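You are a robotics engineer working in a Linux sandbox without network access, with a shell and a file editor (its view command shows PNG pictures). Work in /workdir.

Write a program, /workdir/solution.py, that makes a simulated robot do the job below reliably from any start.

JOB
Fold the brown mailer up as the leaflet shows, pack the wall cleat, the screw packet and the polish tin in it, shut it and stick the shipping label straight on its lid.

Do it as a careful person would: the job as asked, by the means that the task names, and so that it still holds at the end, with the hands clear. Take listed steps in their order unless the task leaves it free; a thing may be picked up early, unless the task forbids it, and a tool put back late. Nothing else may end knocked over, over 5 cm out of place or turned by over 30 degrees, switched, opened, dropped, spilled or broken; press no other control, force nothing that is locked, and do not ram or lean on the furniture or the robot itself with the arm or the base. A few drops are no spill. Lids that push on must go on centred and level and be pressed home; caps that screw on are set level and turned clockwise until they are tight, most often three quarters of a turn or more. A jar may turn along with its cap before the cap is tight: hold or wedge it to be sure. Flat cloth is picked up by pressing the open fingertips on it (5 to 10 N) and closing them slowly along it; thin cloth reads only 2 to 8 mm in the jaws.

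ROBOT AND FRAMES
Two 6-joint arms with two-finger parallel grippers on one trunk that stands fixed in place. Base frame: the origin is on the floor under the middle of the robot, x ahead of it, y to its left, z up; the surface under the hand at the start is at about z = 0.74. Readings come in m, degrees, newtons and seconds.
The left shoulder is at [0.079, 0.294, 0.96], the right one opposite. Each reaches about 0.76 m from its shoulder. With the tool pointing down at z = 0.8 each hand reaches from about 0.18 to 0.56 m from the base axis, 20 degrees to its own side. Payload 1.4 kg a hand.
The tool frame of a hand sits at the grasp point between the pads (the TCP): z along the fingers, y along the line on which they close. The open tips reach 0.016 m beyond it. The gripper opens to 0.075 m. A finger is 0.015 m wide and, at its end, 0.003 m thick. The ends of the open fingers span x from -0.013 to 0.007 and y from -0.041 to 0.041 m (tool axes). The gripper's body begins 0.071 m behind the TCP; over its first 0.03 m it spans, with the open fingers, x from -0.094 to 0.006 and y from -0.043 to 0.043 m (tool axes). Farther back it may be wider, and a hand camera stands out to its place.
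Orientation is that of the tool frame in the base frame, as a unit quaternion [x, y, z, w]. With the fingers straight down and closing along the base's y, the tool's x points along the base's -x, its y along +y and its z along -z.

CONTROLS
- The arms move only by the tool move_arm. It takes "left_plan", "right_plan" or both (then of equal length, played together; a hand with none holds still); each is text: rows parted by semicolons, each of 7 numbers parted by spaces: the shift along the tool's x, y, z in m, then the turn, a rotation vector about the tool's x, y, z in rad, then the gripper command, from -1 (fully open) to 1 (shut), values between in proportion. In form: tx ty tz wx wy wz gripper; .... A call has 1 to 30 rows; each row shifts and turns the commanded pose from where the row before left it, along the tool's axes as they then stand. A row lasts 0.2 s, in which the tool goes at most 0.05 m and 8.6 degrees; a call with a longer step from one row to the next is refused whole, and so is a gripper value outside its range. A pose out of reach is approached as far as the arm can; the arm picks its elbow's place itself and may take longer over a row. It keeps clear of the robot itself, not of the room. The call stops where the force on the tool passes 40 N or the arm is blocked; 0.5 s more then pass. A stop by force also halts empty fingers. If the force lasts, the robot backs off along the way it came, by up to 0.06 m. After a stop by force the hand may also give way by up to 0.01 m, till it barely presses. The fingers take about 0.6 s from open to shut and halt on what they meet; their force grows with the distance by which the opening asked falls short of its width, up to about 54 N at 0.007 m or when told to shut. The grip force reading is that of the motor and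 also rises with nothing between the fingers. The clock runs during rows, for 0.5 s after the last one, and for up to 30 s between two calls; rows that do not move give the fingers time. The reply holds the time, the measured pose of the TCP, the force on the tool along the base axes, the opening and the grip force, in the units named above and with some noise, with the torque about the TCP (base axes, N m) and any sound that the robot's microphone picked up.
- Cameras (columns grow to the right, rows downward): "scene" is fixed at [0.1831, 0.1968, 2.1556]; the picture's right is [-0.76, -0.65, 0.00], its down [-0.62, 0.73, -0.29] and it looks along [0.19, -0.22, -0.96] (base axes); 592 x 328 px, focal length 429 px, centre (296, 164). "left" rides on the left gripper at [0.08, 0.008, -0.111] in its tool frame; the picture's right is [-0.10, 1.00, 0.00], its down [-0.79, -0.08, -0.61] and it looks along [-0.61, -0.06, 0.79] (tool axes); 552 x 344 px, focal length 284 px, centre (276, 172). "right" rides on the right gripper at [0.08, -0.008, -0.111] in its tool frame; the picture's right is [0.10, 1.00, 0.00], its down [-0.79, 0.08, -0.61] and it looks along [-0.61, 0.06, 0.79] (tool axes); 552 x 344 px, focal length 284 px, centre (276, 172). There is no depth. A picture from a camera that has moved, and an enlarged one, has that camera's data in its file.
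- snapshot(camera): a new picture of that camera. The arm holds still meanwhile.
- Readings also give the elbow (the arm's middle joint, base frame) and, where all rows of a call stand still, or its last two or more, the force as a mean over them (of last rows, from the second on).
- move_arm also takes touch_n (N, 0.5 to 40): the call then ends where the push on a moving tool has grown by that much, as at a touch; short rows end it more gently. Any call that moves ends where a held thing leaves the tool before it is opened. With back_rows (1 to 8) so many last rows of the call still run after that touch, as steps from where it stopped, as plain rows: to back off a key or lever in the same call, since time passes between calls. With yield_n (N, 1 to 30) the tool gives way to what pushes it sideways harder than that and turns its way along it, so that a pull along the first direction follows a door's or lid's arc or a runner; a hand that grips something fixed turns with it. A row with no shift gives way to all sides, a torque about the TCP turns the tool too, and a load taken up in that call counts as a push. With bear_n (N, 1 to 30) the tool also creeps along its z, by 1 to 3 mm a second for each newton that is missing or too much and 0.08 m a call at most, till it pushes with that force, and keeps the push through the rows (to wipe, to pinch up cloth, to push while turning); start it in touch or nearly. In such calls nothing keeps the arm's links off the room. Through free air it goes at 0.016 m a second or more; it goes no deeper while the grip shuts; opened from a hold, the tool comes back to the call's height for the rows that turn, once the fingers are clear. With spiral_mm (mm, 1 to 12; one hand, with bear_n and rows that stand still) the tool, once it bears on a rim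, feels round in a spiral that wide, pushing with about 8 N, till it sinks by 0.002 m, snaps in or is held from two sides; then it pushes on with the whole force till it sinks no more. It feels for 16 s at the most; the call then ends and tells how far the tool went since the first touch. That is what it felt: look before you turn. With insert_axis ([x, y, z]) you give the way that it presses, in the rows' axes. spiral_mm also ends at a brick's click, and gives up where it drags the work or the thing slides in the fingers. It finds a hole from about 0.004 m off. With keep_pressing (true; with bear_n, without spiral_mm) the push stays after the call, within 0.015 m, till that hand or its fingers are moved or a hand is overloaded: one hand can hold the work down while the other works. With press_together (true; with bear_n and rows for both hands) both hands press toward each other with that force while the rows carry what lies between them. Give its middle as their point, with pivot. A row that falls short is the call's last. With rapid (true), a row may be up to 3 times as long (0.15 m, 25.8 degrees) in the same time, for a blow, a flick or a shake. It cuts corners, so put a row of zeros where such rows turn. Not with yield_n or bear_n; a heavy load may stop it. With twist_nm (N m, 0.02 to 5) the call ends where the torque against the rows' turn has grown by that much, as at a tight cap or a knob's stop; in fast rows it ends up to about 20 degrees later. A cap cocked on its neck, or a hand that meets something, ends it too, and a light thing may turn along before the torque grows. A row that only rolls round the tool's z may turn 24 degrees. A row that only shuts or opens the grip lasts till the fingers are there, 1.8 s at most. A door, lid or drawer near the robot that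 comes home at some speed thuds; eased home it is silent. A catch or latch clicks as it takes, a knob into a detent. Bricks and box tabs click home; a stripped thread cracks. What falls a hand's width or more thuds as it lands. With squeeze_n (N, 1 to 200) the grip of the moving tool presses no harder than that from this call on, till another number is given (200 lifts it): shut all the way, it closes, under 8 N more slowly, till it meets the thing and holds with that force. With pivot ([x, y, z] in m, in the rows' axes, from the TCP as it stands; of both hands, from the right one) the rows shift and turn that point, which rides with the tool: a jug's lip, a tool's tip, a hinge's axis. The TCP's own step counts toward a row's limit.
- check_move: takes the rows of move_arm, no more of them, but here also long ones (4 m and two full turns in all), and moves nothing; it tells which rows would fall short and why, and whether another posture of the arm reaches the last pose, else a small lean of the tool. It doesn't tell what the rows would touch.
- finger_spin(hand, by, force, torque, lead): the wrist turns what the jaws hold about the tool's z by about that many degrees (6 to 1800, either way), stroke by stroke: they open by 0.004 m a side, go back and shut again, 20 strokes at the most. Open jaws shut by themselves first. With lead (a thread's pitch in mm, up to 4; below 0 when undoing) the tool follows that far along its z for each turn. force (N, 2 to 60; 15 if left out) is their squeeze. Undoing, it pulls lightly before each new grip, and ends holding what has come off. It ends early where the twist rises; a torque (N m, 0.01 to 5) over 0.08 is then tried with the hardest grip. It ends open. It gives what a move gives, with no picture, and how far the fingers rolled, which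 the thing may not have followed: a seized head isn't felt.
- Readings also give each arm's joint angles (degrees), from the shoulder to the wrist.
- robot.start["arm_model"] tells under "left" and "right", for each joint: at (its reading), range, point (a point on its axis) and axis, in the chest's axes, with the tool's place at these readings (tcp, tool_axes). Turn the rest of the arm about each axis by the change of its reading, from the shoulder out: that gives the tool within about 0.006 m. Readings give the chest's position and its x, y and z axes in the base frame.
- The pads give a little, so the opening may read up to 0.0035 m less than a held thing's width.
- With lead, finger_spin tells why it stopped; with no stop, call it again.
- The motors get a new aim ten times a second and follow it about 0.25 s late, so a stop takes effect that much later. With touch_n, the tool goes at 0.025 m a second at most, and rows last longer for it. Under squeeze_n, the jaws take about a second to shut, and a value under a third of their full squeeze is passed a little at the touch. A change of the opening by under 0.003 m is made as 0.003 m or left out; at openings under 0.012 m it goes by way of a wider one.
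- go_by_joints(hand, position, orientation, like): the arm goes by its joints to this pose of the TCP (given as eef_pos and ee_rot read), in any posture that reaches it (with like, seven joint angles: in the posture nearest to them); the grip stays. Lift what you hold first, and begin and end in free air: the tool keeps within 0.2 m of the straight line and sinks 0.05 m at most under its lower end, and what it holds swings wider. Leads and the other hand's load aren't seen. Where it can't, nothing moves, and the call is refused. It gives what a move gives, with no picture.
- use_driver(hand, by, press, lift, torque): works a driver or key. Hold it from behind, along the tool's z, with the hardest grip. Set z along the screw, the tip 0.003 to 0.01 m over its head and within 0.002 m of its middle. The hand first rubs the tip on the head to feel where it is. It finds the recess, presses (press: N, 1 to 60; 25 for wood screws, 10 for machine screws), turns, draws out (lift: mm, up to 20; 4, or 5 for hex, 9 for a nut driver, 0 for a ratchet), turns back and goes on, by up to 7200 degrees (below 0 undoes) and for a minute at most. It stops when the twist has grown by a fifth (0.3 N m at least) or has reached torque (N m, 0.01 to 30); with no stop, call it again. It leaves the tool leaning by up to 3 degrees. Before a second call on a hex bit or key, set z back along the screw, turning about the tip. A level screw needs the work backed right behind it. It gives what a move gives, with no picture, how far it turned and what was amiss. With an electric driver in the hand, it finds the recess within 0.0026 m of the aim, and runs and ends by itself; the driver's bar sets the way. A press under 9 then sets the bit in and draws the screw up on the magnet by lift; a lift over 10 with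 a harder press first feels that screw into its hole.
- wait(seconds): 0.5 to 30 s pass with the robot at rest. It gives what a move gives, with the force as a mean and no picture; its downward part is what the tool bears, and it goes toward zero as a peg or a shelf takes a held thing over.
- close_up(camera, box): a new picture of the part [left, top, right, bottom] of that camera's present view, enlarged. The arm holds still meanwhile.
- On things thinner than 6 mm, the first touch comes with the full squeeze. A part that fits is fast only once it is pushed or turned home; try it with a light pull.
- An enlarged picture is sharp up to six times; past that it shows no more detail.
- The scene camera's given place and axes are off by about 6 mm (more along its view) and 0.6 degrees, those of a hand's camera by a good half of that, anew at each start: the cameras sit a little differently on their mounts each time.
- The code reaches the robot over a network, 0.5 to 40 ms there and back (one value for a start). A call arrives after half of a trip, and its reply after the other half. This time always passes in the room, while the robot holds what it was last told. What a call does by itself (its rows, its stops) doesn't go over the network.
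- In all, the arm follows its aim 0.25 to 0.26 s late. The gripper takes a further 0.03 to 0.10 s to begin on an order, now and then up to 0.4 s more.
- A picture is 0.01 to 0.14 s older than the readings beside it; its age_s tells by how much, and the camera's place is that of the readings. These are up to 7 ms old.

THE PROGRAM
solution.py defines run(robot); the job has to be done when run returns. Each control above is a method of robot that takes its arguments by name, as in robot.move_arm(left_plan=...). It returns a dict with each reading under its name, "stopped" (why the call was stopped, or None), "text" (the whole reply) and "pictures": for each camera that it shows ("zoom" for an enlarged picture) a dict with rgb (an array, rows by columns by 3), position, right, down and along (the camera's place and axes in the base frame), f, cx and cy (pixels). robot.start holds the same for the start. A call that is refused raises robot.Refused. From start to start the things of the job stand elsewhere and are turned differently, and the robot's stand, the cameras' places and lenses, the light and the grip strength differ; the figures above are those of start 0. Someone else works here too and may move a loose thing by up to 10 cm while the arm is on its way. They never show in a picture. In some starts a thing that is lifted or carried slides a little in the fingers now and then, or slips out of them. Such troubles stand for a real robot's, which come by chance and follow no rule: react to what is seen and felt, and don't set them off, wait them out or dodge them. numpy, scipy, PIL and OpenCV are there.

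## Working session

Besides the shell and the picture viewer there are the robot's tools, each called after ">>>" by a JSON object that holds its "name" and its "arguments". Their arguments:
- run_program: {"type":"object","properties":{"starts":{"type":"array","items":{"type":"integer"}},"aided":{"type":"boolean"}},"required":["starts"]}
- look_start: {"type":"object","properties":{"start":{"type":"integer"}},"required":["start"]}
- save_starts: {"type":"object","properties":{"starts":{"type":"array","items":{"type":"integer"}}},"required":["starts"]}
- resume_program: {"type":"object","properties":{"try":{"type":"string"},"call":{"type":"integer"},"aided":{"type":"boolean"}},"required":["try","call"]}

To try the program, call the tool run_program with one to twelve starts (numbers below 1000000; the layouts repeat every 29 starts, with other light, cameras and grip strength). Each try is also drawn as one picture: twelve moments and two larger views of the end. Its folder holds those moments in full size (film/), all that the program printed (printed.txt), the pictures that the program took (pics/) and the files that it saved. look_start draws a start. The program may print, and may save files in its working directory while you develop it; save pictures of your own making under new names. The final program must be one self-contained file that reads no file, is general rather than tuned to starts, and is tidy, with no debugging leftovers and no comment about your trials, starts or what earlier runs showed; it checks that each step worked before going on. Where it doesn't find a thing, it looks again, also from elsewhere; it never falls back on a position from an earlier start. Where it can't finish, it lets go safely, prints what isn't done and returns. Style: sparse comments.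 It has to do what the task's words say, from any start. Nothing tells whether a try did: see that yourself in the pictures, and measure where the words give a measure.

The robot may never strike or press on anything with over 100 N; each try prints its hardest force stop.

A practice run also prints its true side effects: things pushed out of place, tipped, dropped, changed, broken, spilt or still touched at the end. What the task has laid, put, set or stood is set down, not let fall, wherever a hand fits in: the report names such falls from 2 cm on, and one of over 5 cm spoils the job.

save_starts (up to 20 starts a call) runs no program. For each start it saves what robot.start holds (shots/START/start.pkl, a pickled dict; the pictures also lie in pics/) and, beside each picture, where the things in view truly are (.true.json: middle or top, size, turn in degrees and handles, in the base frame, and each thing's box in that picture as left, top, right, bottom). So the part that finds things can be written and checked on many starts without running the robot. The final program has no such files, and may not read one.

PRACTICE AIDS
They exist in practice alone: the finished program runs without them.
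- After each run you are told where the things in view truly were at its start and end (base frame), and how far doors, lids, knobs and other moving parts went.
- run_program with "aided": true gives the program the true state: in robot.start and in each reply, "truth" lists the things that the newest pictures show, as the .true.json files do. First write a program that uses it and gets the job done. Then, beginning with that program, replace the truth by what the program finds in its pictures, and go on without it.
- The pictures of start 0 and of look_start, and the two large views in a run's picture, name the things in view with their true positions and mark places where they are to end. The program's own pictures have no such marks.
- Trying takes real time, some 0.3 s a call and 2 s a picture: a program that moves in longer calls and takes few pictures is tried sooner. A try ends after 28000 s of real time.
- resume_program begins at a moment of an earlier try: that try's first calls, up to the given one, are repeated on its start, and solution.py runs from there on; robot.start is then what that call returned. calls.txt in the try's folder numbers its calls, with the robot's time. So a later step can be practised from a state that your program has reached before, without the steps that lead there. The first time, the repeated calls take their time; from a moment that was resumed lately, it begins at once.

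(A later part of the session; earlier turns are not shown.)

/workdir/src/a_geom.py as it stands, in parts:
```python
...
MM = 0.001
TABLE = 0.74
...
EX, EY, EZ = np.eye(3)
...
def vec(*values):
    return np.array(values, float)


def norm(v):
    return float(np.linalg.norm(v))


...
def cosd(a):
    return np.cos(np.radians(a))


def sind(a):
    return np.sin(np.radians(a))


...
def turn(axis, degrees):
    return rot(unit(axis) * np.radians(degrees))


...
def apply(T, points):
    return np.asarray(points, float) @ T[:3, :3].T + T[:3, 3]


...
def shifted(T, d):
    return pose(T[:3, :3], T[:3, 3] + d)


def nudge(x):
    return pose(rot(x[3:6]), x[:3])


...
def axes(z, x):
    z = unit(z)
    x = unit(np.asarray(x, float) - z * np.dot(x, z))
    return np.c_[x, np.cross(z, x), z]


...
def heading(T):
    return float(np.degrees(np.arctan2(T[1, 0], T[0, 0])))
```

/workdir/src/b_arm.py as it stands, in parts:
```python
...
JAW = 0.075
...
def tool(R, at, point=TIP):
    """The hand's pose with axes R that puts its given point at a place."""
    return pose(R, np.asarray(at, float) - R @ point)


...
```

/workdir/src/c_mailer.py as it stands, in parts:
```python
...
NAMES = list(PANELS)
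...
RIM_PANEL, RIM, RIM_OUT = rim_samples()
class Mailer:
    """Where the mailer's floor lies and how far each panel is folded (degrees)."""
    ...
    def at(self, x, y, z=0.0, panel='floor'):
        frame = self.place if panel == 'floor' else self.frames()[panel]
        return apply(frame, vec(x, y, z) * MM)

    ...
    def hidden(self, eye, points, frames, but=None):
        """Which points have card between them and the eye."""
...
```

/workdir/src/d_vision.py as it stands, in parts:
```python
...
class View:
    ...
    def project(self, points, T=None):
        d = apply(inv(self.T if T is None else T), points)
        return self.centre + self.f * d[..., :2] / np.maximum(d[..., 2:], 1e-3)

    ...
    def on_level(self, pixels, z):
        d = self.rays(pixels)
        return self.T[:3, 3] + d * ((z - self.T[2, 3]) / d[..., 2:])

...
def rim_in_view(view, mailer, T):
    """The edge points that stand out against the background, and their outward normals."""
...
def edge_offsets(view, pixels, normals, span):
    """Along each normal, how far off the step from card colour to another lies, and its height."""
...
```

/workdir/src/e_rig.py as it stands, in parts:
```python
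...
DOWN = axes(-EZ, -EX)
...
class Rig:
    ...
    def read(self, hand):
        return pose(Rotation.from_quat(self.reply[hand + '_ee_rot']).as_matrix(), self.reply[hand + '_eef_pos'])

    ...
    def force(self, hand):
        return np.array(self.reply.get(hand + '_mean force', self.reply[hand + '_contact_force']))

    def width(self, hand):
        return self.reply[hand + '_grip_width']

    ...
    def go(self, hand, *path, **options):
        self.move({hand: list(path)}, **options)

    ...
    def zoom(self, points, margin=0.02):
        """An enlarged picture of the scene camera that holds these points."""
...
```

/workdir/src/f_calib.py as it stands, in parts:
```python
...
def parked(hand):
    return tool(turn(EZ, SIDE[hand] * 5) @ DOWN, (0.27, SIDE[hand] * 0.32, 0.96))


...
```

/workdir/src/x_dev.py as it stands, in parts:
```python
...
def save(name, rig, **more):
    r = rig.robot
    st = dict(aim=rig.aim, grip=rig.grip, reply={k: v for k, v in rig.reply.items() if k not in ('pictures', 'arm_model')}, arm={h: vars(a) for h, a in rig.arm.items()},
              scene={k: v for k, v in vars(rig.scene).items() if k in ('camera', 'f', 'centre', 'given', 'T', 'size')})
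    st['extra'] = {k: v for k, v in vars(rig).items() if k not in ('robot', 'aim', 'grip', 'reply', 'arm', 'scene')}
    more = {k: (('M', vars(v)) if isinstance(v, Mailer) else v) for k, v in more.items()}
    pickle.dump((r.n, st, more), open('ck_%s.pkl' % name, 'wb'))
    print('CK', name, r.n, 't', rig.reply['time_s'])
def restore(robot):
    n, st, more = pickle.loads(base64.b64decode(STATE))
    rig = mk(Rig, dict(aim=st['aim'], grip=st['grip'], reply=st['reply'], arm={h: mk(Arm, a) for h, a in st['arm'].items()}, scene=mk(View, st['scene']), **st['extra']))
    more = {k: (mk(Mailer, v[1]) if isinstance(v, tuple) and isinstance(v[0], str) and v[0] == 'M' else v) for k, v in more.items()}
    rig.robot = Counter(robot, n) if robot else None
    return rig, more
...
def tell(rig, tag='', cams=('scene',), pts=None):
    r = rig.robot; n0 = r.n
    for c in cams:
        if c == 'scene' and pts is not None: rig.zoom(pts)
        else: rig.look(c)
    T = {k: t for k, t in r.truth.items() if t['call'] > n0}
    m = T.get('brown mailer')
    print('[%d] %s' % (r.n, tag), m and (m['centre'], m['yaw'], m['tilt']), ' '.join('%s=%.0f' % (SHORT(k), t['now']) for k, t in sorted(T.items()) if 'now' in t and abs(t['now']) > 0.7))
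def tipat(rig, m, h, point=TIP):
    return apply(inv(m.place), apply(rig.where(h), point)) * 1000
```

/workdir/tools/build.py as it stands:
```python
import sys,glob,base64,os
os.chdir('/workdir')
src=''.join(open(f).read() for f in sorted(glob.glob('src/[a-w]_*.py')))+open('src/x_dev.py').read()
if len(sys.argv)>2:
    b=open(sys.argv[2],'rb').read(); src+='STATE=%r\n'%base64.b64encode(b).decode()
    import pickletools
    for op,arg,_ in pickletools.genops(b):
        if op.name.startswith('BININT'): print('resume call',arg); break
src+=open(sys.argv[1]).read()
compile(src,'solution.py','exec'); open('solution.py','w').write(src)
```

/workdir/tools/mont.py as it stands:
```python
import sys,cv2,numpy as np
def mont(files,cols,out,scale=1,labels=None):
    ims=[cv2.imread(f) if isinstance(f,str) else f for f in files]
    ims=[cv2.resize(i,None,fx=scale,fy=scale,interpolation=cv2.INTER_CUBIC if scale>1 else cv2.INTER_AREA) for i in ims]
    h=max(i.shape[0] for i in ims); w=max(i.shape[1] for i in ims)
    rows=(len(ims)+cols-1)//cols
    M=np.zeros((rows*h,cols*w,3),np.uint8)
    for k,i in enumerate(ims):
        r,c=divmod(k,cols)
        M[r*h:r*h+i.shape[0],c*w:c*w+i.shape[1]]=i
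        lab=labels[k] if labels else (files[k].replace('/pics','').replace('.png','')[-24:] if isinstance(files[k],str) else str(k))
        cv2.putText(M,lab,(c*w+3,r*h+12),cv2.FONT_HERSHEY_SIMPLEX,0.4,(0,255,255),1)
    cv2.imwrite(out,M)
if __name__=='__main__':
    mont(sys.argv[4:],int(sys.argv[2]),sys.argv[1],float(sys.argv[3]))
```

```bash
cd /workdir && cat >> src/d_vision.py <<'EOF'


def rim_points(mailer):
    frames = mailer.frames()
    stack = np.array([frames[name] for name in NAMES])[RIM_PANEL]
    return np.einsum('nij,nj->ni', stack[:, :3, :3], RIM) + stack[:, :3, 3]


def refit(views, mailer, free=(), spans=(10, 6, 3, 2), sd=(0.01, 0.05, 15)):
    """Fits the mailer's place and the free panels' angles to its outline against the table."""
    spread = np.r_[sd[0], sd[0], sd[1], [sd[2]] * len(free)]

    def varied(x):
        return Mailer(mailer.place @ nudge(vec(x[0], x[1], 0, 0, 0, x[2])),
                      mailer.angles | {name: mailer.angles[name] + d for name, d in zip(free, x[3:])})

    x = np.zeros(len(spread))
    for span in spans:
        guess, found = varied(x), []
        for view in views:
            points, out, up, frames = rim_in_view(view, guess, view.T)
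            pixels = view.project(points)
            along = view.project(points + np.cross(up, out) * MM) - pixels
            normals = along[:, ::-1] * (1, -1) / (np.linalg.norm(along, axis=1)[:, None] + 1e-9)
            normals *= np.sign(((view.project(points + out * MM) - pixels) * normals).sum(1))[:, None]
            offset, height = edge_offsets(view, pixels, normals, span)
            eye = view.T[:3, 3]
            behind = view.on_level(pixels + normals * 4, TABLE - 5 * MM)
            ok = (height > 0.1) & ~guess.hidden(eye, behind, frames)
            found.append((view, ok, (points - rim_points(guess))[ok], normals[ok],
                          ((pixels * normals).sum(1) + offset)[ok]))

        def misfit(x):
            rim = rim_points(varied(x))
            return np.concatenate([(v.project(rim[ok] + d) * n).sum(1) - aim for v, ok, d, n, aim in found])

        for _ in range(3):
            r = misfit(x)
            J = np.stack([(misfit(x + d) - r) / 1e-3 for d in np.diag(spread) * 1e-3], 1)
            w = 1 / (1 + (r / (0.15 * span)) ** 2) / (0.3 * span) ** 2
            x = x - spread * np.linalg.solve(J.T @ (J * w[:, None]) + np.eye(len(x)), J.T @ (w * r) + x / spread)
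    return varied(x), int((np.abs(r) < 1).sum())
EOF
cat >> src/x_dev.py <<'EOF'
def relook(rig, m, free=()):
    v = rig.zoom(rim_points(m))
    m2, n = refit([v], m, free, spans=(20, 12, 6, 3, 2))
    t = rig.robot.truth.get('brown mailer')
    print('  refit', m2.place[:2, 3] * 1000, round(heading(m2.place), 1), n, {k: round(m2.angles[k]) for k in free}, t and (t['centre'], t['yaw']))
    return m2
EOF
cat > src/x1.py <<'EOF'
def run(robot):
    rig,st=restore(robot); m=st['m']; W=m.way
    R=axes(-EZ,W(0,-1,0))
    rig.go('left',(tool(R,m.at(0,50,40)),JAW)); rig.go('left',tool(R,m.at(0,50,-1)),step=0.01,rest=2); print(rig.force('left'))
    rig.go('left',tool(R,m.at(0,110,-1)),step=0.01,rest=2); print(rig.force('left'),tipat(rig,m,'left'))
    rig.go('left',tool(R,m.at(0,110,40)),parked('left'))
    m=relook(rig,Mailer(shifted(m.place,W(0,0.055)))); W=m.way
    P=apply(m.place,vec((-170,-140,0),(100,0,60))*MM)
    RR=lambda al: axes(W(0,sind(al),-cosd(al)),W(-1,0,0))
    R=RR(10)
    s=1 if R[2,1]<0 else -1
    po=vec(0,s*37.5,16)*MM; pi=vec(0,-s*37.5,16)*MM
    X=-40
    def show(t): print(t,tipat(rig,m,'left',po),rig.force('left'),round(rig.width('left')*1000,1),rig.reply['left_finger_force'],end=' '); tell(rig,'',pts=P)
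    T=lambda y,z: tool(R,m.at(X,y,z),po)
    rig.go('left',(T(-143,50),JAW)); rig.go('left',T(-143,0),step=0.01,rest=2)
    rig.go('left',T(-135,0),step=0.005,rest=2)
    rig.go('left',tool(RR(2.5),m.at(X,-61.5,-5),pi),step=0.003,rest=2)
    rig.go('left',(tool(RR(2.5),m.at(X,-61.5,-5),pi),0),rest=4,squeeze_n=15); show('squeeze')
    rig.go('left',tool(RR(-20),m.at(X,-61.5,-5),pi),swing=3,rest=2); show(-20)
    rig.go('left',(tool(RR(-20),m.at(X,-61.5,-2),pi),JAW),rest=4); show('open')
    rig.go('left',tool(RR(-20),m.at(X,-70,30),pi),T(-150,60),rest=2); show('up')
    Rr=turn(EX,35)@turn(EZ,20)@DOWN
    rig.go('right',(tool(Rr,m.at(40,0,40)),0)); rig.go('right',tool(Rr,m.at(40,0,-10)),step=0.01)
    R=RR(25)
    rig.go('left',T(-150,3),step=0.02)
    save('under',rig,m=m)
    for y,z in ((-125,4),(-110,15),(-90,25),(-70,30),(-120,30),(-50,30),(-110,30),(-25,22),(-110,30)):
        rig.go('left',T(y,z),step=0.01,rest=2); show((y,z))
    robot.wait(seconds=20);tell(rig,'',pts=P)
EOF
python3 tools/build.py src/x1.py runs/008_start16/ck_cal.pkl
```

```text
resume call 37
```

>>> {"name": "resume_program", "arguments": {"try": "008_start16", "call": 37, "aided": true}}

```text
start 16: the program ran to its end; ended at 119 s after 40 calls; force stops 0; side effects: kit mailer is still touched; picture: runs/014_start16/film.png
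truly, at the start (base frame, m): brown mailer middle [0.359, -0.008, 0.741], turned -86.0 degrees; wall cleat middle [0.361, 0.336, 0.748], turned 73.0 degrees; brown mailer inside top [0.363, -0.008, 0.743], turned -86.0 degrees; screw packet middle [0.631, 0.23, 0.748], turned -30.0 degrees; polish tin middle [0.496, 0.379, 0.748], turned -11.0 degrees; shipping label middle [0.49, -0.328, 0.815], turned -81.0 degrees; brown mailer left inner wall middle [0.345, 0.204, 0.741], turned to 0.0 degrees (shut 90.0, open 0.0); brown mailer left wall top middle [0.347, 0.167, 0.741], turned to 0.0 degrees (shut 90.0, open 0.0); brown mailer left outer wall middle [0.35, 0.129, 0.741], turned to 0.0 degrees (shut 90.0, open 0.0); brown mailer left front ear middle [0.252, 0.114, 0.741], turned to -0.0 degrees (shut 90.0, open 0.0); brown mailer left back ear middle [0.449, 0.128, 0.741], turned to 0.0 degrees (shut 90.0, open 0.0); brown mailer right inner wall middle [0.373, -0.221, 0.741], turned to 0.0 degrees (shut 90.0, open 0.0); label feeder middle [0.522, -0.323, 0.777], turned -81.0 degrees; brown mailer left lid wing middle [0.55, 0.123, 0.741], turned to 0.0 degrees (shut 90.0, open 0.0); brown mailer front wall middle [0.26, -0.015, 0.741], turned to 0.0 degrees (shut 90.0, open 0.0); brown mailer right wall top middle [0.371, -0.184, 0.741], turned to 0.0 degrees (shut 90.0, open 0.0)
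truly, at the end (base frame, m): brown mailer middle [0.402, 0.008, 0.741], turned -96.0 degrees; wall cleat middle [0.361, 0.336, 0.748], turned 73.0 degrees; brown mailer inside top [0.406, 0.008, 0.743], turned -96.0 degrees; screw packet middle [0.631, 0.23, 0.748], turned -30.0 degrees; polish tin middle [0.496, 0.379, 0.748], turned -11.0 degrees; shipping label middle [0.49, -0.328, 0.815], turned -81.0 degrees; brown mailer front wall middle [0.303, 0.019, 0.746], turned to 7.1 degrees (shut 90.0, open 0.0); brown mailer right outer wall middle [0.388, -0.129, 0.742], turned to 0.2 degrees (shut 90.0, open 0.0); brown mailer back wall middle [0.501, -0.002, 0.741], turned to 0.0 degrees (shut 90.0, open 0.0); brown mailer right front ear middle [0.29, -0.11, 0.746], turned to -0.0 degrees (shut 90.0, open 0.0); brown mailer right back ear middle [0.487, -0.13, 0.742], turned to 0.0 degrees (shut 90.0, open 0.0); brown mailer left front ear middle [0.317, 0.147, 0.746], turned to -0.0 degrees (shut 90.0, open 0.0); brown mailer right inner wall middle [0.38, -0.204, 0.742], turned to -0.0 degrees (shut 90.0, open 0.0); brown mailer left outer wall middle [0.416, 0.146, 0.741], turned to 0.0 degrees (shut 90.0, open 0.0); brown mailer left wall top middle [0.42, 0.183, 0.742], turned to -0.0 degrees (shut 90.0, open 0.0); brown mailer lid middle [0.599, -0.012, 0.742], turned to -0.0 degrees (shut 90.0, open 0.0)
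truly, parts that move: brown mailer left inner wall turns from 90 (shut) to 0 (open) degrees: 0 at the start, 0 to 0 on the way, 0 at the end; brown mailer left wall top turns from 90 (shut) to 0 (open) degrees: 0 at the start, 0 to 0 on the way, -0 at the end; brown mailer left outer wall turns from 90 (shut) to 0 (open) degrees: 0 at the start, 0 to 0.1 on the way, 0 at the end; brown mailer left front ear turns from 90 (shut) to 0 (open) degrees: -0 at the start, -0 to -0 on the way, -0 at the end; brown mailer left back ear turns from 90 (shut) to 0 (open) degrees: 0 at the start, 0 to 0 on the way, 0 at the end; brown mailer right inner wall turns from 90 (shut) to 0 (open) degrees: 0 at the start, 0 to 0 on the way, -0 at the end; brown mailer left lid wing turns from 90 (shut) to 0 (open) degrees: 0 at the start, 0 to 0.1 on the way, 0.1 at the end; brown mailer front wall turns from 90 (shut) to 0 (open) degrees: 0 at the start, 0 to 24.9 on the way, 7.1 at the end
[ 1.8 -2.2  5.1]
[-2.2 -3.8 17.6] [  9.5 101.9  10.9]
  refit [378.2   1.8] -86.1 392 {} ([0.379, -0.005, 0.741], -87.0)
squeeze [ -38.4 -133.    -3. ] [-6.8 -1.8 15.9] 74.3 13.9 [48]  ([0.38, -0.005, 0.741], -87.0, 0) front=2
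-20 [ -39.1 -127.9   24.9] [-1.4  0.3 11.8] 58.1 0.2 [50]  ([0.377, -0.005, 0.741], -87.0, 0) front=4
open [ -39.4 -133.9   29.3] [-0.9 -2.  11.2] 74.7 0.1 [52]  ([0.377, -0.005, 0.741], -87.0, 0) front=4
up [ -41.  -152.3   58.3] [ 1.7 -3.  -1. ] 75.1 0.1 [54]  ([0.377, -0.005, 0.742], -87.0, 0) front=4
CK under 57 t 80.1
(-125, 4) [ -42.6 -132.     3.3] [-4.7  3.7  1.6] 75.1 0.3 [59]  ([0.377, 0.003, 0.741], -88.0, 0) front=4
(-110, 15) [ -49.6 -123.4   10. ] [-5.2  0.9 -4. ] 75.1 0.3 [61]  ([0.383, 0.006, 0.741], -90.0, 0) front=9
(-90, 25) [ -58.  -110.    19.3] [-6.6  2.4 -4.5] 75.1 0.2 [63]  ([0.392, 0.008, 0.741], -93.0, 0) front=17
(-70, 30) [-64.5 -94.5  27.4] [-9.7  8.7 -0.9] 75.1 0.3 [65]  ([0.402, 0.008, 0.741], -96.0, 0) front=25
(-120, 30) [ -41.4 -121.8   29.5] [ 1.7 -3.6 -2. ] 75.1 0.1 [67]  ([0.402, 0.008, 0.741], -96.0, 0) front=7
(-50, 30) [-41.7 -50.2  30.9] [-2.6  3.3  1.2] 75.1 0.0 [69]  ([0.402, 0.008, 0.741], -96.0, 0) front=7
(-110, 30) [ -39.4 -110.2   28.5] [ 1.9 -3.6 -2.3] 75.1 0.1 [71]  ([0.402, 0.008, 0.741], -96.0, 0) front=7
(-25, 22) [-40.3 -24.7  24.1] [-2.6  3.3  1.3] 75.1 0.0 [73]  ([0.402, 0.008, 0.741], -96.0, 0) front=7
(-110, 30) [ -37.6 -109.6   28.2] [ 1.8 -3.5 -2.1] 75.1 0.1 [75]  ([0.402, 0.008, 0.741], -96.0, 0) front=7
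[76]  ([0.402, 0.008, 0.741], -96.0, 0) front=7
```

View /workdir/runs/014_start16/film.png

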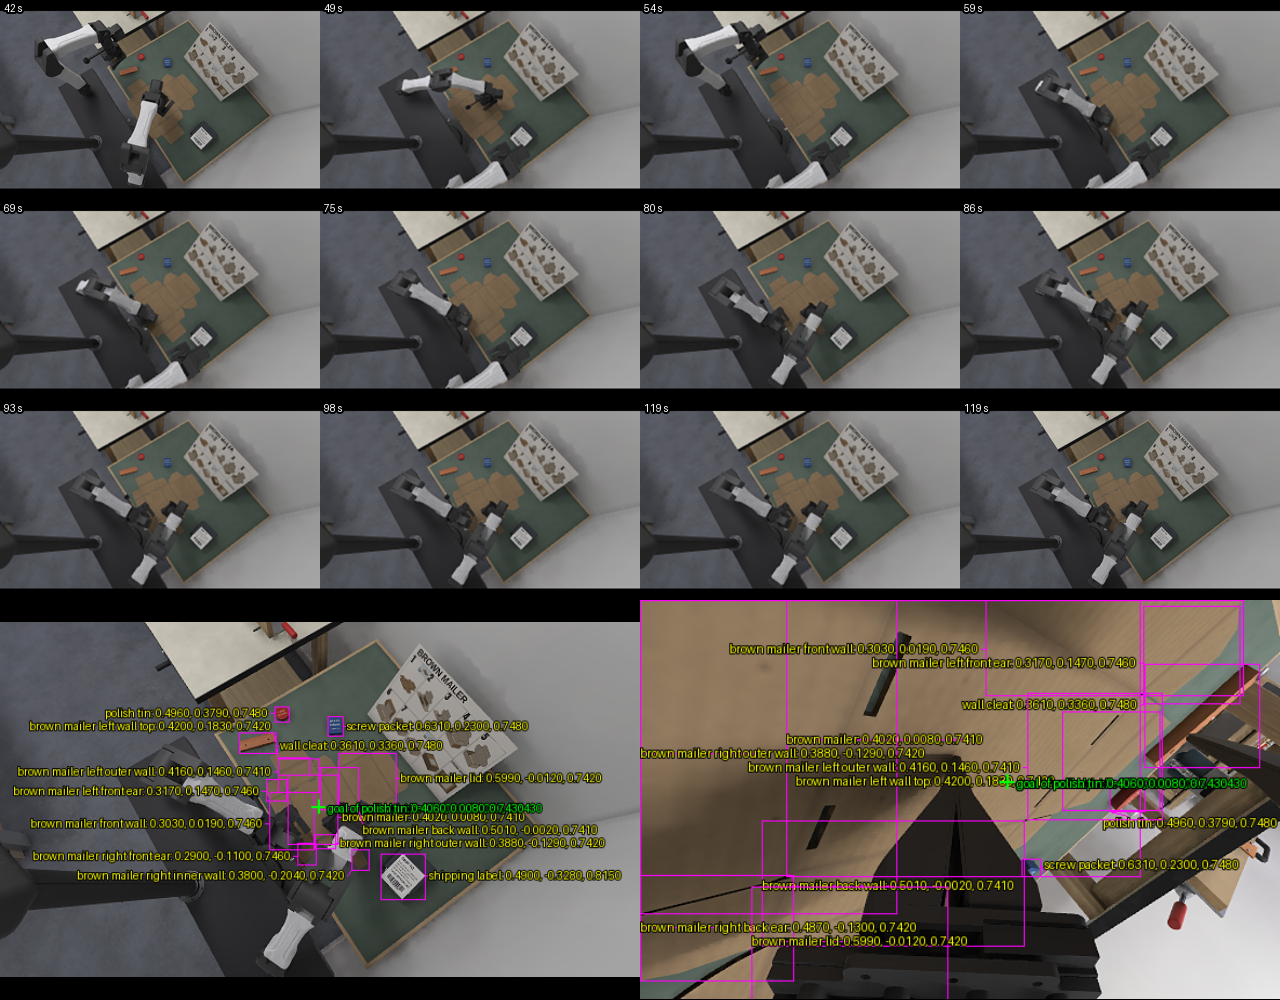

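```bash
cd /workdir && ls runs/014_start16/pics | grep png; cat runs/014_start16/calls.txt | sed -n 36,60p | cut -c1-150; cat runs/008_start16/printed.txt
```

```text
053_zoom.png
061_zoom.png
063_zoom.png
065_zoom.png
068_zoom.png
074_zoom.png
076_zoom.png
078_zoom.png
081_zoom.png
083_zoom.png
085_zoom.png
088_zoom.png
090_zoom.png
093_zoom.png
096_zoom.png
36 42.5 s snapshot
37 44.5 s move_arm
38 47.0 s move_arm
39 49.0 s move_arm
40 51.1 s move_arm
41 54.2 s move_arm
42 54.2 s close_up
43 57.5 s move_arm
44 59.4 s move_arm
45 60.7 s move_arm
46 62.6 s move_arm
47 69.0 s move_arm
48 69.0 s close_up
49 71.5 s move_arm
50 71.5 s close_up
51 73.1 s move_arm
52 73.1 s close_up
53 75.0 s move_arm
54 75.0 s close_up
55 77.4 s move_arm
56 78.9 s move_arm
57 80.1 s move_arm
58 81.7 s move_arm
59 81.7 s close_up
60 83.0 s move_arm
calib 16 0.7243729111393921 [-2.1  0.2  0.4  1.5 -1.1 -0. ] [ 1.3 -0.5  0.5 -1.8  0.5  1.5] [ 0.8  1.4 -1. ] [ 2.9  1.4 -3.5] [-0.1 -0.7] [358.4  -1.8 740. ] -84.89488107450819 [np.float64(0.1419881083317629), np.float64(0.13333058448724686)]
CK cal 37 t 44.5
left 8 [-58.8  -1.8  10.3] 1.79
left 5 [-58.9  -1.8   6.7] 2.19
left 3 [-58.9  -1.3   4.7] 1.63
left 1 [-59.6  -1.5   3.2] 1.84
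left -1 [-59.8  -1.7   2.2] 5.82
left -3 [-59.8  -2.    1.8] 8.16
left -5 [-60.   -1.9   1.5] 12.14
left -7 [-59.7  -2.4   1.1] 15.39
right 8 [59.9  0.7  8.8] 1.59
right 5 [59.6  1.1  6.2] 2.12
right 3 [59.8 -0.   3.8] 1.95
right 1 [59.7  0.2  3. ] 3.42
right -1 [59.7  0.1  2.6] 7.35
right -3 [60.2 -0.1  2.4] 10.17
right -5 [60.  -0.5  1.9] 14.12
right -7 [59.6 -0.8  1.5] 18.05
left 8 [-269.4   -0.6    6.9] 1.44
left 5 [-269.8    0.     4.5] 1.82
left 3 [-269.2   -0.     2.9] 1.73
left 1 [-269.9    0.4    2.5] 1.99
left -1 [-269.5   -0.4   -0. ] 1.77
left -3 [-270.2   -0.8   -2. ] 3.67
left -5 [-270.4   -0.8   -2.3] 8.53
left -7 [-270.7   -1.1   -2.7] 14.58
[68]  ([0.359, -0.008, 0.742], -86.0, 0) 
```

```bash
cd /workdir && cat > src/x1.py <<'EOF'
def run(robot):
    rig,st=restore(robot); m=st['m']; W=m.way
    P=apply(m.place,vec((-170,-140,0),(-60,-60,60))*MM)
    Rr=turn(EX,30)@turn(EZ,0)@DOWN
    Y=-98
    rig.go('right',(tool(Rr,m.at(10,Y,40)),0)); rig.go('right',tool(Rr,m.at(10,Y,-8)),step=0.01)
    al=12
    R=axes(W(sind(al),0,-cosd(al)),W(0,-1,0))
    s=1 if R[2,1]<0 else -1
    po=vec(0,s*37.5,16)*MM
    T=lambda x,z: tool(R,m.at(x,Y,z),po)
    def show(t): print(t,tipat(rig,m,'left',po),rig.force('left'),end=' '); tell(rig,'',pts=P)
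    rig.go('left',(T(-170,50),JAW)); rig.go('left',T(-170,0),step=0.01,rest=2)
    arc=lambda a,r: (round(-100.4-r*cosd(a)), round(r*sind(a)))
    for x,z in ((-160,0),(-150,0),arc(10,50),arc(25,50),arc(45,50)):
        rig.go('left',T(x,z),step=0.005,rest=2); show((x,z))
    rig.go('right',tool(Rr,m.at(10,Y,40)));rig.go('right',tool(Rr,m.at(70,Y,40)));rig.go('right',tool(Rr,m.at(70,Y,-8)),step=0.01)
    for x,z in ((-120,32),(-103,30),(-150,25),(-103,25),(-80,25),(-140,25),(-100,25),(-60,25),(-60,10),(-65,30),(-140,30)):
        rig.go('left',T(x,z),step=0.01,rest=2); show((x,z))
    robot.wait(seconds=20);tell(rig,'',pts=P)
EOF
python3 tools/build.py src/x1.py runs/008_start16/ck_cal.pkl
```

```text
resume call 37
```

>>> {"name": "resume_program", "arguments": {"try": "008_start16", "call": 37, "aided": true}}

```text
start 16: the program crashed; ended at 48 s after 2 calls; force stops 0; side effects: kit mailer front is still touched; picture: runs/015_start16/film.png
truly, at the start (base frame, m): brown mailer middle [0.359, -0.008, 0.741], turned -86.0 degrees; wall cleat middle [0.361, 0.336, 0.748], turned 73.0 degrees; brown mailer inside top [0.363, -0.008, 0.743], turned -86.0 degrees; screw packet middle [0.631, 0.23, 0.748], turned -30.0 degrees; polish tin middle [0.496, 0.379, 0.748], turned -11.0 degrees; shipping label middle [0.49, -0.328, 0.815], turned -81.0 degrees; brown mailer left inner wall middle [0.345, 0.204, 0.741], turned to 0.0 degrees (shut 90.0, open 0.0); brown mailer left wall top middle [0.347, 0.167, 0.741], turned to 0.0 degrees (shut 90.0, open 0.0); brown mailer left outer wall middle [0.35, 0.129, 0.741], turned to 0.0 degrees (shut 90.0, open 0.0); brown mailer left front ear middle [0.252, 0.114, 0.741], turned to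 -0.0 degrees (shut 90.0, open 0.0); brown mailer left back ear middle [0.449, 0.128, 0.741], turned to 0.0 degrees (shut 90.0, open 0.0); brown mailer right inner wall middle [0.373, -0.221, 0.741], turned to 0.0 degrees (shut 90.0, open 0.0); label feeder middle [0.522, -0.323, 0.777], turned -81.0 degrees; brown mailer left lid wing middle [0.55, 0.123, 0.741], turned to 0.0 degrees (shut 90.0, open 0.0); brown mailer front wall middle [0.26, -0.015, 0.741], turned to 0.0 degrees (shut 90.0, open 0.0); brown mailer right wall top middle [0.371, -0.184, 0.741], turned to 0.0 degrees (shut 90.0, open 0.0)
truly, at the end (base frame, m): brown mailer middle [0.359, -0.004, 0.741], turned -86.0 degrees; wall cleat middle [0.361, 0.336, 0.748], turned 73.0 degrees; brown mailer inside top [0.363, -0.004, 0.743], turned -86.0 degrees; screw packet middle [0.631, 0.23, 0.748], turned -30.0 degrees; polish tin middle [0.496, 0.379, 0.748], turned -11.0 degrees; shipping label middle [0.49, -0.328, 0.815], turned -81.0 degrees; brown mailer front wall middle [0.259, -0.011, 0.741], turned to -0.0 degrees (shut 90.0, open 0.0); brown mailer right front ear middle [0.269, -0.14, 0.742], turned to 0.1 degrees (shut 90.0, open 0.0); brown mailer left front ear middle [0.252, 0.119, 0.742], turned to 0.0 degrees (shut 90.0, open 0.0); brown mailer right outer wall middle [0.368, -0.142, 0.742], turned to 0.0 degrees (shut 90.0, open 0.0); brown mailer right wall top middle [0.37, -0.18, 0.742], turned to -0.0 degrees (shut 90.0, open 0.0); brown mailer left outer wall middle [0.35, 0.134, 0.742], turned to 0.0 degrees (shut 90.0, open 0.0); brown mailer back wall middle [0.459, 0.002, 0.742], turned to -0.0 degrees (shut 90.0, open 0.0); brown mailer right inner wall middle [0.373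, -0.217, 0.742], turned to -0.0 degrees (shut 90.0, open 0.0); brown mailer left wall top middle [0.348, 0.171, 0.742], turned to -0.0 degrees (shut 90.0, open 0.0); brown mailer right back ear middle [0.466, -0.127, 0.742], turned to 0.0 degrees (shut 90.0, open 0.0)
truly, parts that move: brown mailer left inner wall turns from 90 (shut) to 0 (open) degrees: 0 at the start, 0 to 0 on the way, 0 at the end; brown mailer left wall top turns from 90 (shut) to 0 (open) degrees: 0 at the start, 0 to 0 on the way, -0 at the end; brown mailer left outer wall turns from 90 (shut) to 0 (open) degrees: 0 at the start, 0 to 0 on the way, 0 at the end; brown mailer left front ear turns from 90 (shut) to 0 (open) degrees: -0 at the start, -0 to -0 on the way, 0 at the end; brown mailer left back ear turns from 90 (shut) to 0 (open) degrees: 0 at the start, 0 to 0 on the way, 0 at the end; brown mailer right inner wall turns from 90 (shut) to 0 (open) degrees: 0 at the start, 0 to 0 on the way, -0 at the end; brown mailer left lid wing turns from 90 (shut) to 0 (open) degrees: 0 at the start, 0 to 0 on the way, 0 at the end; brown mailer front wall turns from 90 (shut) to 0 (open) degrees: 0 at the start, 0 to 0 on the way, -0 at the end
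Traceback (most recent call last):
  File "solution.py", line 710, in run
    rig.go('right',(tool(Rr,m.at(10,Y,40)),0)); rig.go('right',tool(Rr,m.at(10,Y,-8)),step=0.01)
                                                ~~~~~~^^^^^^^^^^^^^^^^^^^^^^^^^^^^^^^^^^^^^^^^^^
  File "solution.py", line 545, in go
    self.move({hand: list(path)}, **options)
    ~~~~~~~~~^^^^^^^^^^^^^^^^^^^^^^^^^^^^^^^
  File "solution.py", line 523, in move
    self.play(tracks, **options)
    ~~~~~~~~~^^^^^^^^^^^^^^^^^^^
  File "solution.py", line 542, in play
    raise Trouble(self.reply['stopped'] or text[text.index('out of reach'):].split('\n')[0])
<run_path>.Trouble: out of reach, approached as far as the arm can: row 5 (row 5: the arm would meet the robot's body; short by 0.006 m and 0.0 degrees)
```

```bash
cd /workdir && python3 - <<'EOF'
s=open('src/x1.py').read()
s=s.replace("Rr=turn(EX,30)@turn(EZ,0)@DOWN","Rr=turn(EZ,40)@turn(EY,-25)@DOWN").replace("Y=-98","Y=96").replace("(-170,-140,0),(-60,-60,60)","(-170,60,0),(-60,140,60)")
s=s.replace("m.at(10,Y,-8)),step=0.01)","m.at(10,Y,-8)),step=0.01,rest=2); m=relook(rig,m); print(tipat(rig,m,'right'),rig.force('right'))")
open('src/x1.py','w').write(s)
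EOF
python3 tools/build.py src/x1.py runs/008_start16/ck_cal.pkl
```

```text
resume call 37
```

>>> {"name": "resume_program", "arguments": {"try": "008_start16", "call": 37, "aided": true}}

```text
start 16: the program ran to its end; ended at 104 s after 42 calls; force stops 0; side effects: kit mailer back is still touched; picture: runs/016_start16/film.png
truly, at the start (base frame, m): brown mailer middle [0.359, -0.008, 0.741], turned -86.0 degrees; wall cleat middle [0.361, 0.336, 0.748], turned 73.0 degrees; brown mailer inside top [0.363, -0.008, 0.743], turned -86.0 degrees; screw packet middle [0.631, 0.23, 0.748], turned -30.0 degrees; polish tin middle [0.496, 0.379, 0.748], turned -11.0 degrees; shipping label middle [0.49, -0.328, 0.815], turned -81.0 degrees; brown mailer left inner wall middle [0.345, 0.204, 0.741], turned to 0.0 degrees (shut 90.0, open 0.0); brown mailer left wall top middle [0.347, 0.167, 0.741], turned to 0.0 degrees (shut 90.0, open 0.0); brown mailer left outer wall middle [0.35, 0.129, 0.741], turned to 0.0 degrees (shut 90.0, open 0.0); brown mailer left front ear middle [0.252, 0.114, 0.741], turned to -0.0 degrees (shut 90.0, open 0.0); brown mailer left back ear middle [0.449, 0.128, 0.741], turned to 0.0 degrees (shut 90.0, open 0.0); brown mailer right inner wall middle [0.373, -0.221, 0.741], turned to 0.0 degrees (shut 90.0, open 0.0); label feeder middle [0.522, -0.323, 0.777], turned -81.0 degrees; brown mailer left lid wing middle [0.55, 0.123, 0.741], turned to 0.0 degrees (shut 90.0, open 0.0); brown mailer front wall middle [0.26, -0.015, 0.741], turned to 0.0 degrees (shut 90.0, open 0.0); brown mailer right wall top middle [0.371, -0.184, 0.741], turned to 0.0 degrees (shut 90.0, open 0.0)
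truly, at the end (base frame, m): brown mailer middle [0.36, -0.008, 0.742], turned -86.0 degrees; wall cleat middle [0.361, 0.336, 0.748], turned 73.0 degrees; brown mailer inside top [0.364, -0.007, 0.743], turned -86.0 degrees; screw packet middle [0.631, 0.23, 0.748], turned -30.0 degrees; polish tin middle [0.496, 0.379, 0.748], turned -11.0 degrees; shipping label middle [0.49, -0.328, 0.815], turned -81.0 degrees; brown mailer left back ear middle [0.45, 0.128, 0.742], turned to 0.0 degrees (shut 90.0, open 0.0); brown mailer right back ear middle [0.468, -0.13, 0.742], turned to 0.1 degrees (shut 90.0, open 0.0); brown mailer back wall middle [0.46, -0.001, 0.741], turned to 0.1 degrees (shut 90.0, open 0.0); brown mailer right outer wall middle [0.37, -0.145, 0.742], turned to 0.0 degrees (shut 90.0, open 0.0); brown mailer left outer wall middle [0.351, 0.13, 0.742], turned to 0.0 degrees (shut 90.0, open 0.0); brown mailer left lid wing middle [0.551, 0.124, 0.742], turned to 0.0 degrees (shut 90.0, open 0.0); brown mailer right lid wing middle [0.567, -0.111, 0.742], turned to 0.1 degrees (shut 90.0, open 0.0); brown mailer left wall top middle [0.348, 0.168, 0.742], turned to -0.0 degrees (shut 90.0, open 0.0); brown mailer right wall top middle [0.372, -0.183, 0.742], turned to -0.0 degrees (shut 90.0, open 0.0); brown mailer lid middle [0.558, 0.006, 0.741], turned to 0.0 degrees (shut 90.0, open 0.0)
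truly, parts that move: brown mailer left inner wall turns from 90 (shut) to 0 (open) degrees: 0 at the start, 0 to 0 on the way, -0 at the end; brown mailer left wall top turns from 90 (shut) to 0 (open) degrees: 0 at the start, 0 to 0 on the way, -0 at the end; brown mailer left outer wall turns from 90 (shut) to 0 (open) degrees: 0 at the start, 0 to 0 on the way, 0 at the end; brown mailer left front ear turns from 90 (shut) to 0 (open) degrees: -0 at the start, -0 to -0 on the way, -0 at the end; brown mailer left back ear turns from 90 (shut) to 0 (open) degrees: 0 at the start, 0 to 0.1 on the way, 0 at the end; brown mailer right inner wall turns from 90 (shut) to 0 (open) degrees: 0 at the start, 0 to 0 on the way, -0 at the end; brown mailer left lid wing turns from 90 (shut) to 0 (open) degrees: 0 at the start, 0 to 0 on the way, 0 at the end; brown mailer front wall turns from 90 (shut) to 0 (open) degrees: 0 at the start, 0 to 0 on the way, -0 at the end
  refit [358.5  -1.8] -84.9 382 {} ([0.359, -0.008, 0.742], -86.0)
[12.5 92.9  3. ] [-8.7 -5.9 25.9]
(-160, 0) [-162.5   97.1    0.7] [-4.9  2.2  1.1] [44]  ([0.359, -0.008, 0.742], -86.0, 0) 
(-150, 0) [-159.2   96.4    0.8] [-4.7  4.9  1.5] [46]  ([0.359, -0.008, 0.742], -86.0, 0) 
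(-150, 9) [-152.9   96.1    6.6] [ 0.4  0.2 -1.9] [48]  ([0.359, -0.008, 0.742], -86.0, 0) 
(-146, 21) [-148.5   97.1   17.3] [ 1.1  0.2 -2.6] [50]  ([0.359, -0.008, 0.742], -86.0, 0) 
(-136, 35) [-139.5   97.5   31.6] [ 1.1  0.4 -2.4] [52]  ([0.359, -0.008, 0.742], -86.0, 0) 
(-120, 32) [-120.9   98.9   32.9] [-3.6  1.9  0.7] [57]  ([0.359, -0.008, 0.742], -86.0, 0) 
(-103, 30) [-103.6  100.2   31.5] [-5.7  2.7  0.7] [59]  ([0.359, -0.008, 0.742], -86.0, 0) 
(-150, 25) [-152.3   95.3   23.1] [ 5.4 -2.3 -1.8] [61]  ([0.359, -0.008, 0.742], -86.0, 0) 
(-103, 25) [-102.8   98.1   26. ] [-5.8  3.2  1.1] [63]  ([0.359, -0.008, 0.742], -86.0, 0) 
(-80, 25) [-79.1  97.8  25.8] [-5.3  3.   1.3] [65]  ([0.36, -0.008, 0.742], -86.0, 0) 
(-140, 25) [-142.3   93.7   23.5] [ 5.2 -2.4 -1.6] [67]  ([0.36, -0.008, 0.742], -86.0, 0) 
(-100, 25) [-99.8  98.2  26.8] [-5.7  3.   0.6] [69]  ([0.36, -0.008, 0.742], -86.0, 0) 
(-60, 25) [-68.4  98.1  28. ] [-4.9  9.2  3. ] [71]  ([0.36, -0.008, 0.742], -86.0, 0) 
(-60, 10) [-63.6  97.9  14.1] [-0.2  0.6  1.5] [73]  ([0.36, -0.008, 0.742], -86.0, 0) 
(-65, 30) [-69.2  97.7  25.2] [ 7.6 -3.6 -4.7] [75]  ([0.36, -0.008, 0.742], -86.0, 0) 
(-140, 30) [-141.2   93.4   27.5] [ 4.7 -2.  -1.3] [77]  ([0.36, -0.008, 0.742], -86.0, 0) 
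[78]  ([0.36, -0.008, 0.742], -86.0, 0)
```

```bash
cd /workdir && cat > src/x1.py <<'EOF'
def run(robot):
    rig,st=restore(robot); m=st['m']; W=m.way
    P=apply(m.place,vec((-170,60,0),(-60,140,60))*MM)
    Y=96
    RR=lambda al: axes(W(sind(al),0,-cosd(al)),W(0,-1,0))
    R=RR(10)
    s=1 if R[2,1]<0 else -1
    po=vec(0,s*37.5,16)*MM; pi=vec(0,-s*37.5,16)*MM
    def show(t): print(t,tipat(rig,m,'left',po),rig.force('left'),round(rig.width('left')*1000,1),rig.reply['left_finger_force'],end=' '); tell(rig,'',pts=P)
    X=-93
    rig.go('left',(tool(RR(2.5),m.at(X,Y,40),pi),JAW)); rig.go('left',tool(RR(2.5),m.at(X,Y,-6),pi),step=0.01,rest=2); show('down')
    rig.go('left',(tool(RR(2.5),m.at(X,Y,-6),pi),0),rest=4,squeeze_n=20); show('squeeze')
    for al in (-15,-30,-45):
        rig.go('left',tool(RR(al),m.at(X+3,Y,-6),pi),swing=3,rest=2); show(al)
    rig.go('left',(tool(RR(-45),m.at(X,Y,-2),pi),JAW),rest=4); show('open')
    R=RR(35)
    T=lambda x,z: tool(R,m.at(x,Y,z),po)
    rig.go('left',tool(RR(-45),m.at(X,Y,50),pi),T(-180,50),rest=2); show('up')
    Rr=turn(EZ,40)@turn(EY,-25)@DOWN
    rig.go('right',(tool(Rr,m.at(60,Y,40)),0)); rig.go('right',tool(Rr,m.at(60,Y,-5)),step=0.01)
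    rig.go('left',T(-180,2),step=0.02)
    save('under',rig,m=m)
    for x,z in ((-150,2),(-135,12),(-120,22),(-103,30),(-160,20),(-103,25),(-80,25),(-150,25),(-100,25),(-60,25),(-60,10),(-65,30),(-140,30)):
        rig.go('left',T(x,z),step=0.01,rest=2); show((x,z))
    robot.wait(seconds=20);tell(rig,'',pts=P)
EOF
python3 tools/build.py src/x1.py runs/008_start16/ck_cal.pkl
```

```text
resume call 37
```

>>> {"name": "resume_program", "arguments": {"try": "008_start16", "call": 37, "aided": true}}

```text
start 16: the program crashed; ended at 60 s after 10 calls; force stops 0; side effects: none; picture: runs/017_start16/film.png
truly, at the start (base frame, m): brown mailer middle [0.359, -0.008, 0.741], turned -86.0 degrees; wall cleat middle [0.361, 0.336, 0.748], turned 73.0 degrees; brown mailer inside top [0.363, -0.008, 0.743], turned -86.0 degrees; screw packet middle [0.631, 0.23, 0.748], turned -30.0 degrees; polish tin middle [0.496, 0.379, 0.748], turned -11.0 degrees; shipping label middle [0.49, -0.328, 0.815], turned -81.0 degrees; brown mailer left inner wall middle [0.345, 0.204, 0.741], turned to 0.0 degrees (shut 90.0, open 0.0); brown mailer left wall top middle [0.347, 0.167, 0.741], turned to 0.0 degrees (shut 90.0, open 0.0); brown mailer left outer wall middle [0.35, 0.129, 0.741], turned to 0.0 degrees (shut 90.0, open 0.0); brown mailer left front ear middle [0.252, 0.114, 0.741], turned to -0.0 degrees (shut 90.0, open 0.0); brown mailer left back ear middle [0.449, 0.128, 0.741], turned to 0.0 degrees (shut 90.0, open 0.0); brown mailer right inner wall middle [0.373, -0.221, 0.741], turned to 0.0 degrees (shut 90.0, open 0.0); label feeder middle [0.522, -0.323, 0.777], turned -81.0 degrees; brown mailer left lid wing middle [0.55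, 0.123, 0.741], turned to 0.0 degrees (shut 90.0, open 0.0); brown mailer front wall middle [0.26, -0.015, 0.741], turned to 0.0 degrees (shut 90.0, open 0.0); brown mailer right wall top middle [0.371, -0.184, 0.741], turned to 0.0 degrees (shut 90.0, open 0.0)
truly, at the end (base frame, m): brown mailer middle [0.358, -0.013, 0.742], turned -87.0 degrees; wall cleat middle [0.361, 0.336, 0.748], turned 73.0 degrees; brown mailer inside top [0.362, -0.012, 0.743], turned -87.0 degrees; screw packet middle [0.631, 0.23, 0.748], turned -30.0 degrees; polish tin middle [0.496, 0.379, 0.748], turned -11.0 degrees; shipping label middle [0.49, -0.328, 0.815], turned -81.0 degrees; brown mailer left back ear middle [0.45, 0.122, 0.742], turned to 0.0 degrees (shut 90.0, open 0.0); brown mailer left outer wall middle [0.351, 0.125, 0.742], turned to 0.0 degrees (shut 90.0, open 0.0); brown mailer left wall top middle [0.349, 0.163, 0.742], turned to -0.0 degrees (shut 90.0, open 0.0); brown mailer left lid wing middle [0.551, 0.116, 0.742], turned to 0.1 degrees (shut 90.0, open 0.0); brown mailer back wall middle [0.458, -0.007, 0.742], turned to -0.0 degrees (shut 90.0, open 0.0); brown mailer left inner wall middle [0.347, 0.2, 0.742], turned to -0.0 degrees (shut 90.0, open 0.0); brown mailer lid middle [0.556, -0.002, 0.741], turned to 0.0 degrees (shut 90.0, open 0.0); brown mailer left front ear middle [0.253, 0.111, 0.742], turned to 0.0 degrees (shut 90.0, open 0.0); brown mailer front wall middle [0.258, -0.018, 0.741], turned to 0.0 degrees (shut 90.0, open 0.0); brown mailer tuck flap middle [0.651, 0.003, 0.741], turned to -0.0 degrees (shut 90.0, open 0.0)
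truly, parts that move: brown mailer left inner wall turns from 90 (shut) to 0 (open) degrees: 0 at the start, 0 to 0 on the way, -0 at the end; brown mailer left wall top turns from 90 (shut) to 0 (open) degrees: 0 at the start, 0 to 0 on the way, -0 at the end; brown mailer left outer wall turns from 90 (shut) to 0 (open) degrees: 0 at the start, 0 to 0.1 on the way, 0 at the end; brown mailer left front ear turns from 90 (shut) to 0 (open) degrees: -0 at the start, -0 to -0 on the way, 0 at the end; brown mailer left back ear turns from 90 (shut) to 0 (open) degrees: 0 at the start, 0 to 1.5 on the way, 0 at the end; brown mailer right inner wall turns from 90 (shut) to 0 (open) degrees: 0 at the start, 0 to 0 on the way, 0 at the end; brown mailer left lid wing turns from 90 (shut) to 0 (open) degrees: 0 at the start, 0 to 0.1 on the way, 0.1 at the end; brown mailer front wall turns from 90 (shut) to 0 (open) degrees: 0 at the start, 0 to 0 on the way, 0 at the end
down [-170.4   95.6   -2.5] [ 3.2 -0.9 11.3] 74.9 0.0 [40]  ([0.359, -0.008, 0.742], -86.0, 0) 
squeeze [-174.7   94.6   -1.3] [ 1.2  3.4 12.5] 45.2 14.3 [42]  ([0.36, -0.009, 0.742], -86.0, 0) Lback ear=1
-15 [-163.5   96.8   15.9] [-3.5  3.1  3.5] 25.7 0.0 [44]  ([0.358, -0.014, 0.742], -87.0, 0) 
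-30 [-151.3  100.3   29.3] [-4.6  3.8  1.2] 0.0 19.1 [46]  ([0.359, -0.013, 0.741], -87.0, 0) 
Traceback (most recent call last):
  File "solution.py", line 718, in run
    rig.go('left',tool(RR(al),m.at(X+3,Y,-6),pi),swing=3,rest=2); show(al)
    ~~~~~~^^^^^^^^^^^^^^^^^^^^^^^^^^^^^^^^^^^^^^^^^^^^^^^^^^^^^^
  File "solution.py", line 545, in go
    self.move({hand: list(path)}, **options)
    ~~~~~~~~~^^^^^^^^^^^^^^^^^^^^^^^^^^^^^^^
  File "solution.py", line 523, in move
    self.play(tracks, **options)
    ~~~~~~~~~^^^^^^^^^^^^^^^^^^^
  File "solution.py", line 542, in play
    raise Trouble(self.reply['stopped'] or text[text.index('out of reach'):].split('\n')[0])
<run_path>.Trouble: out of reach, approached as far as the arm can: row 3 (row 3: joint 4 at its end (1 is at the shoulder); short by 0.006 m and 3.0 degrees)
```

```bash
cd /workdir && python3 tools/mont.py v/a.png 2 1.3 runs/017_start16/pics/*zoom.png runs/013_start16/pics/*zoom.png
```

```text
(no output)
```

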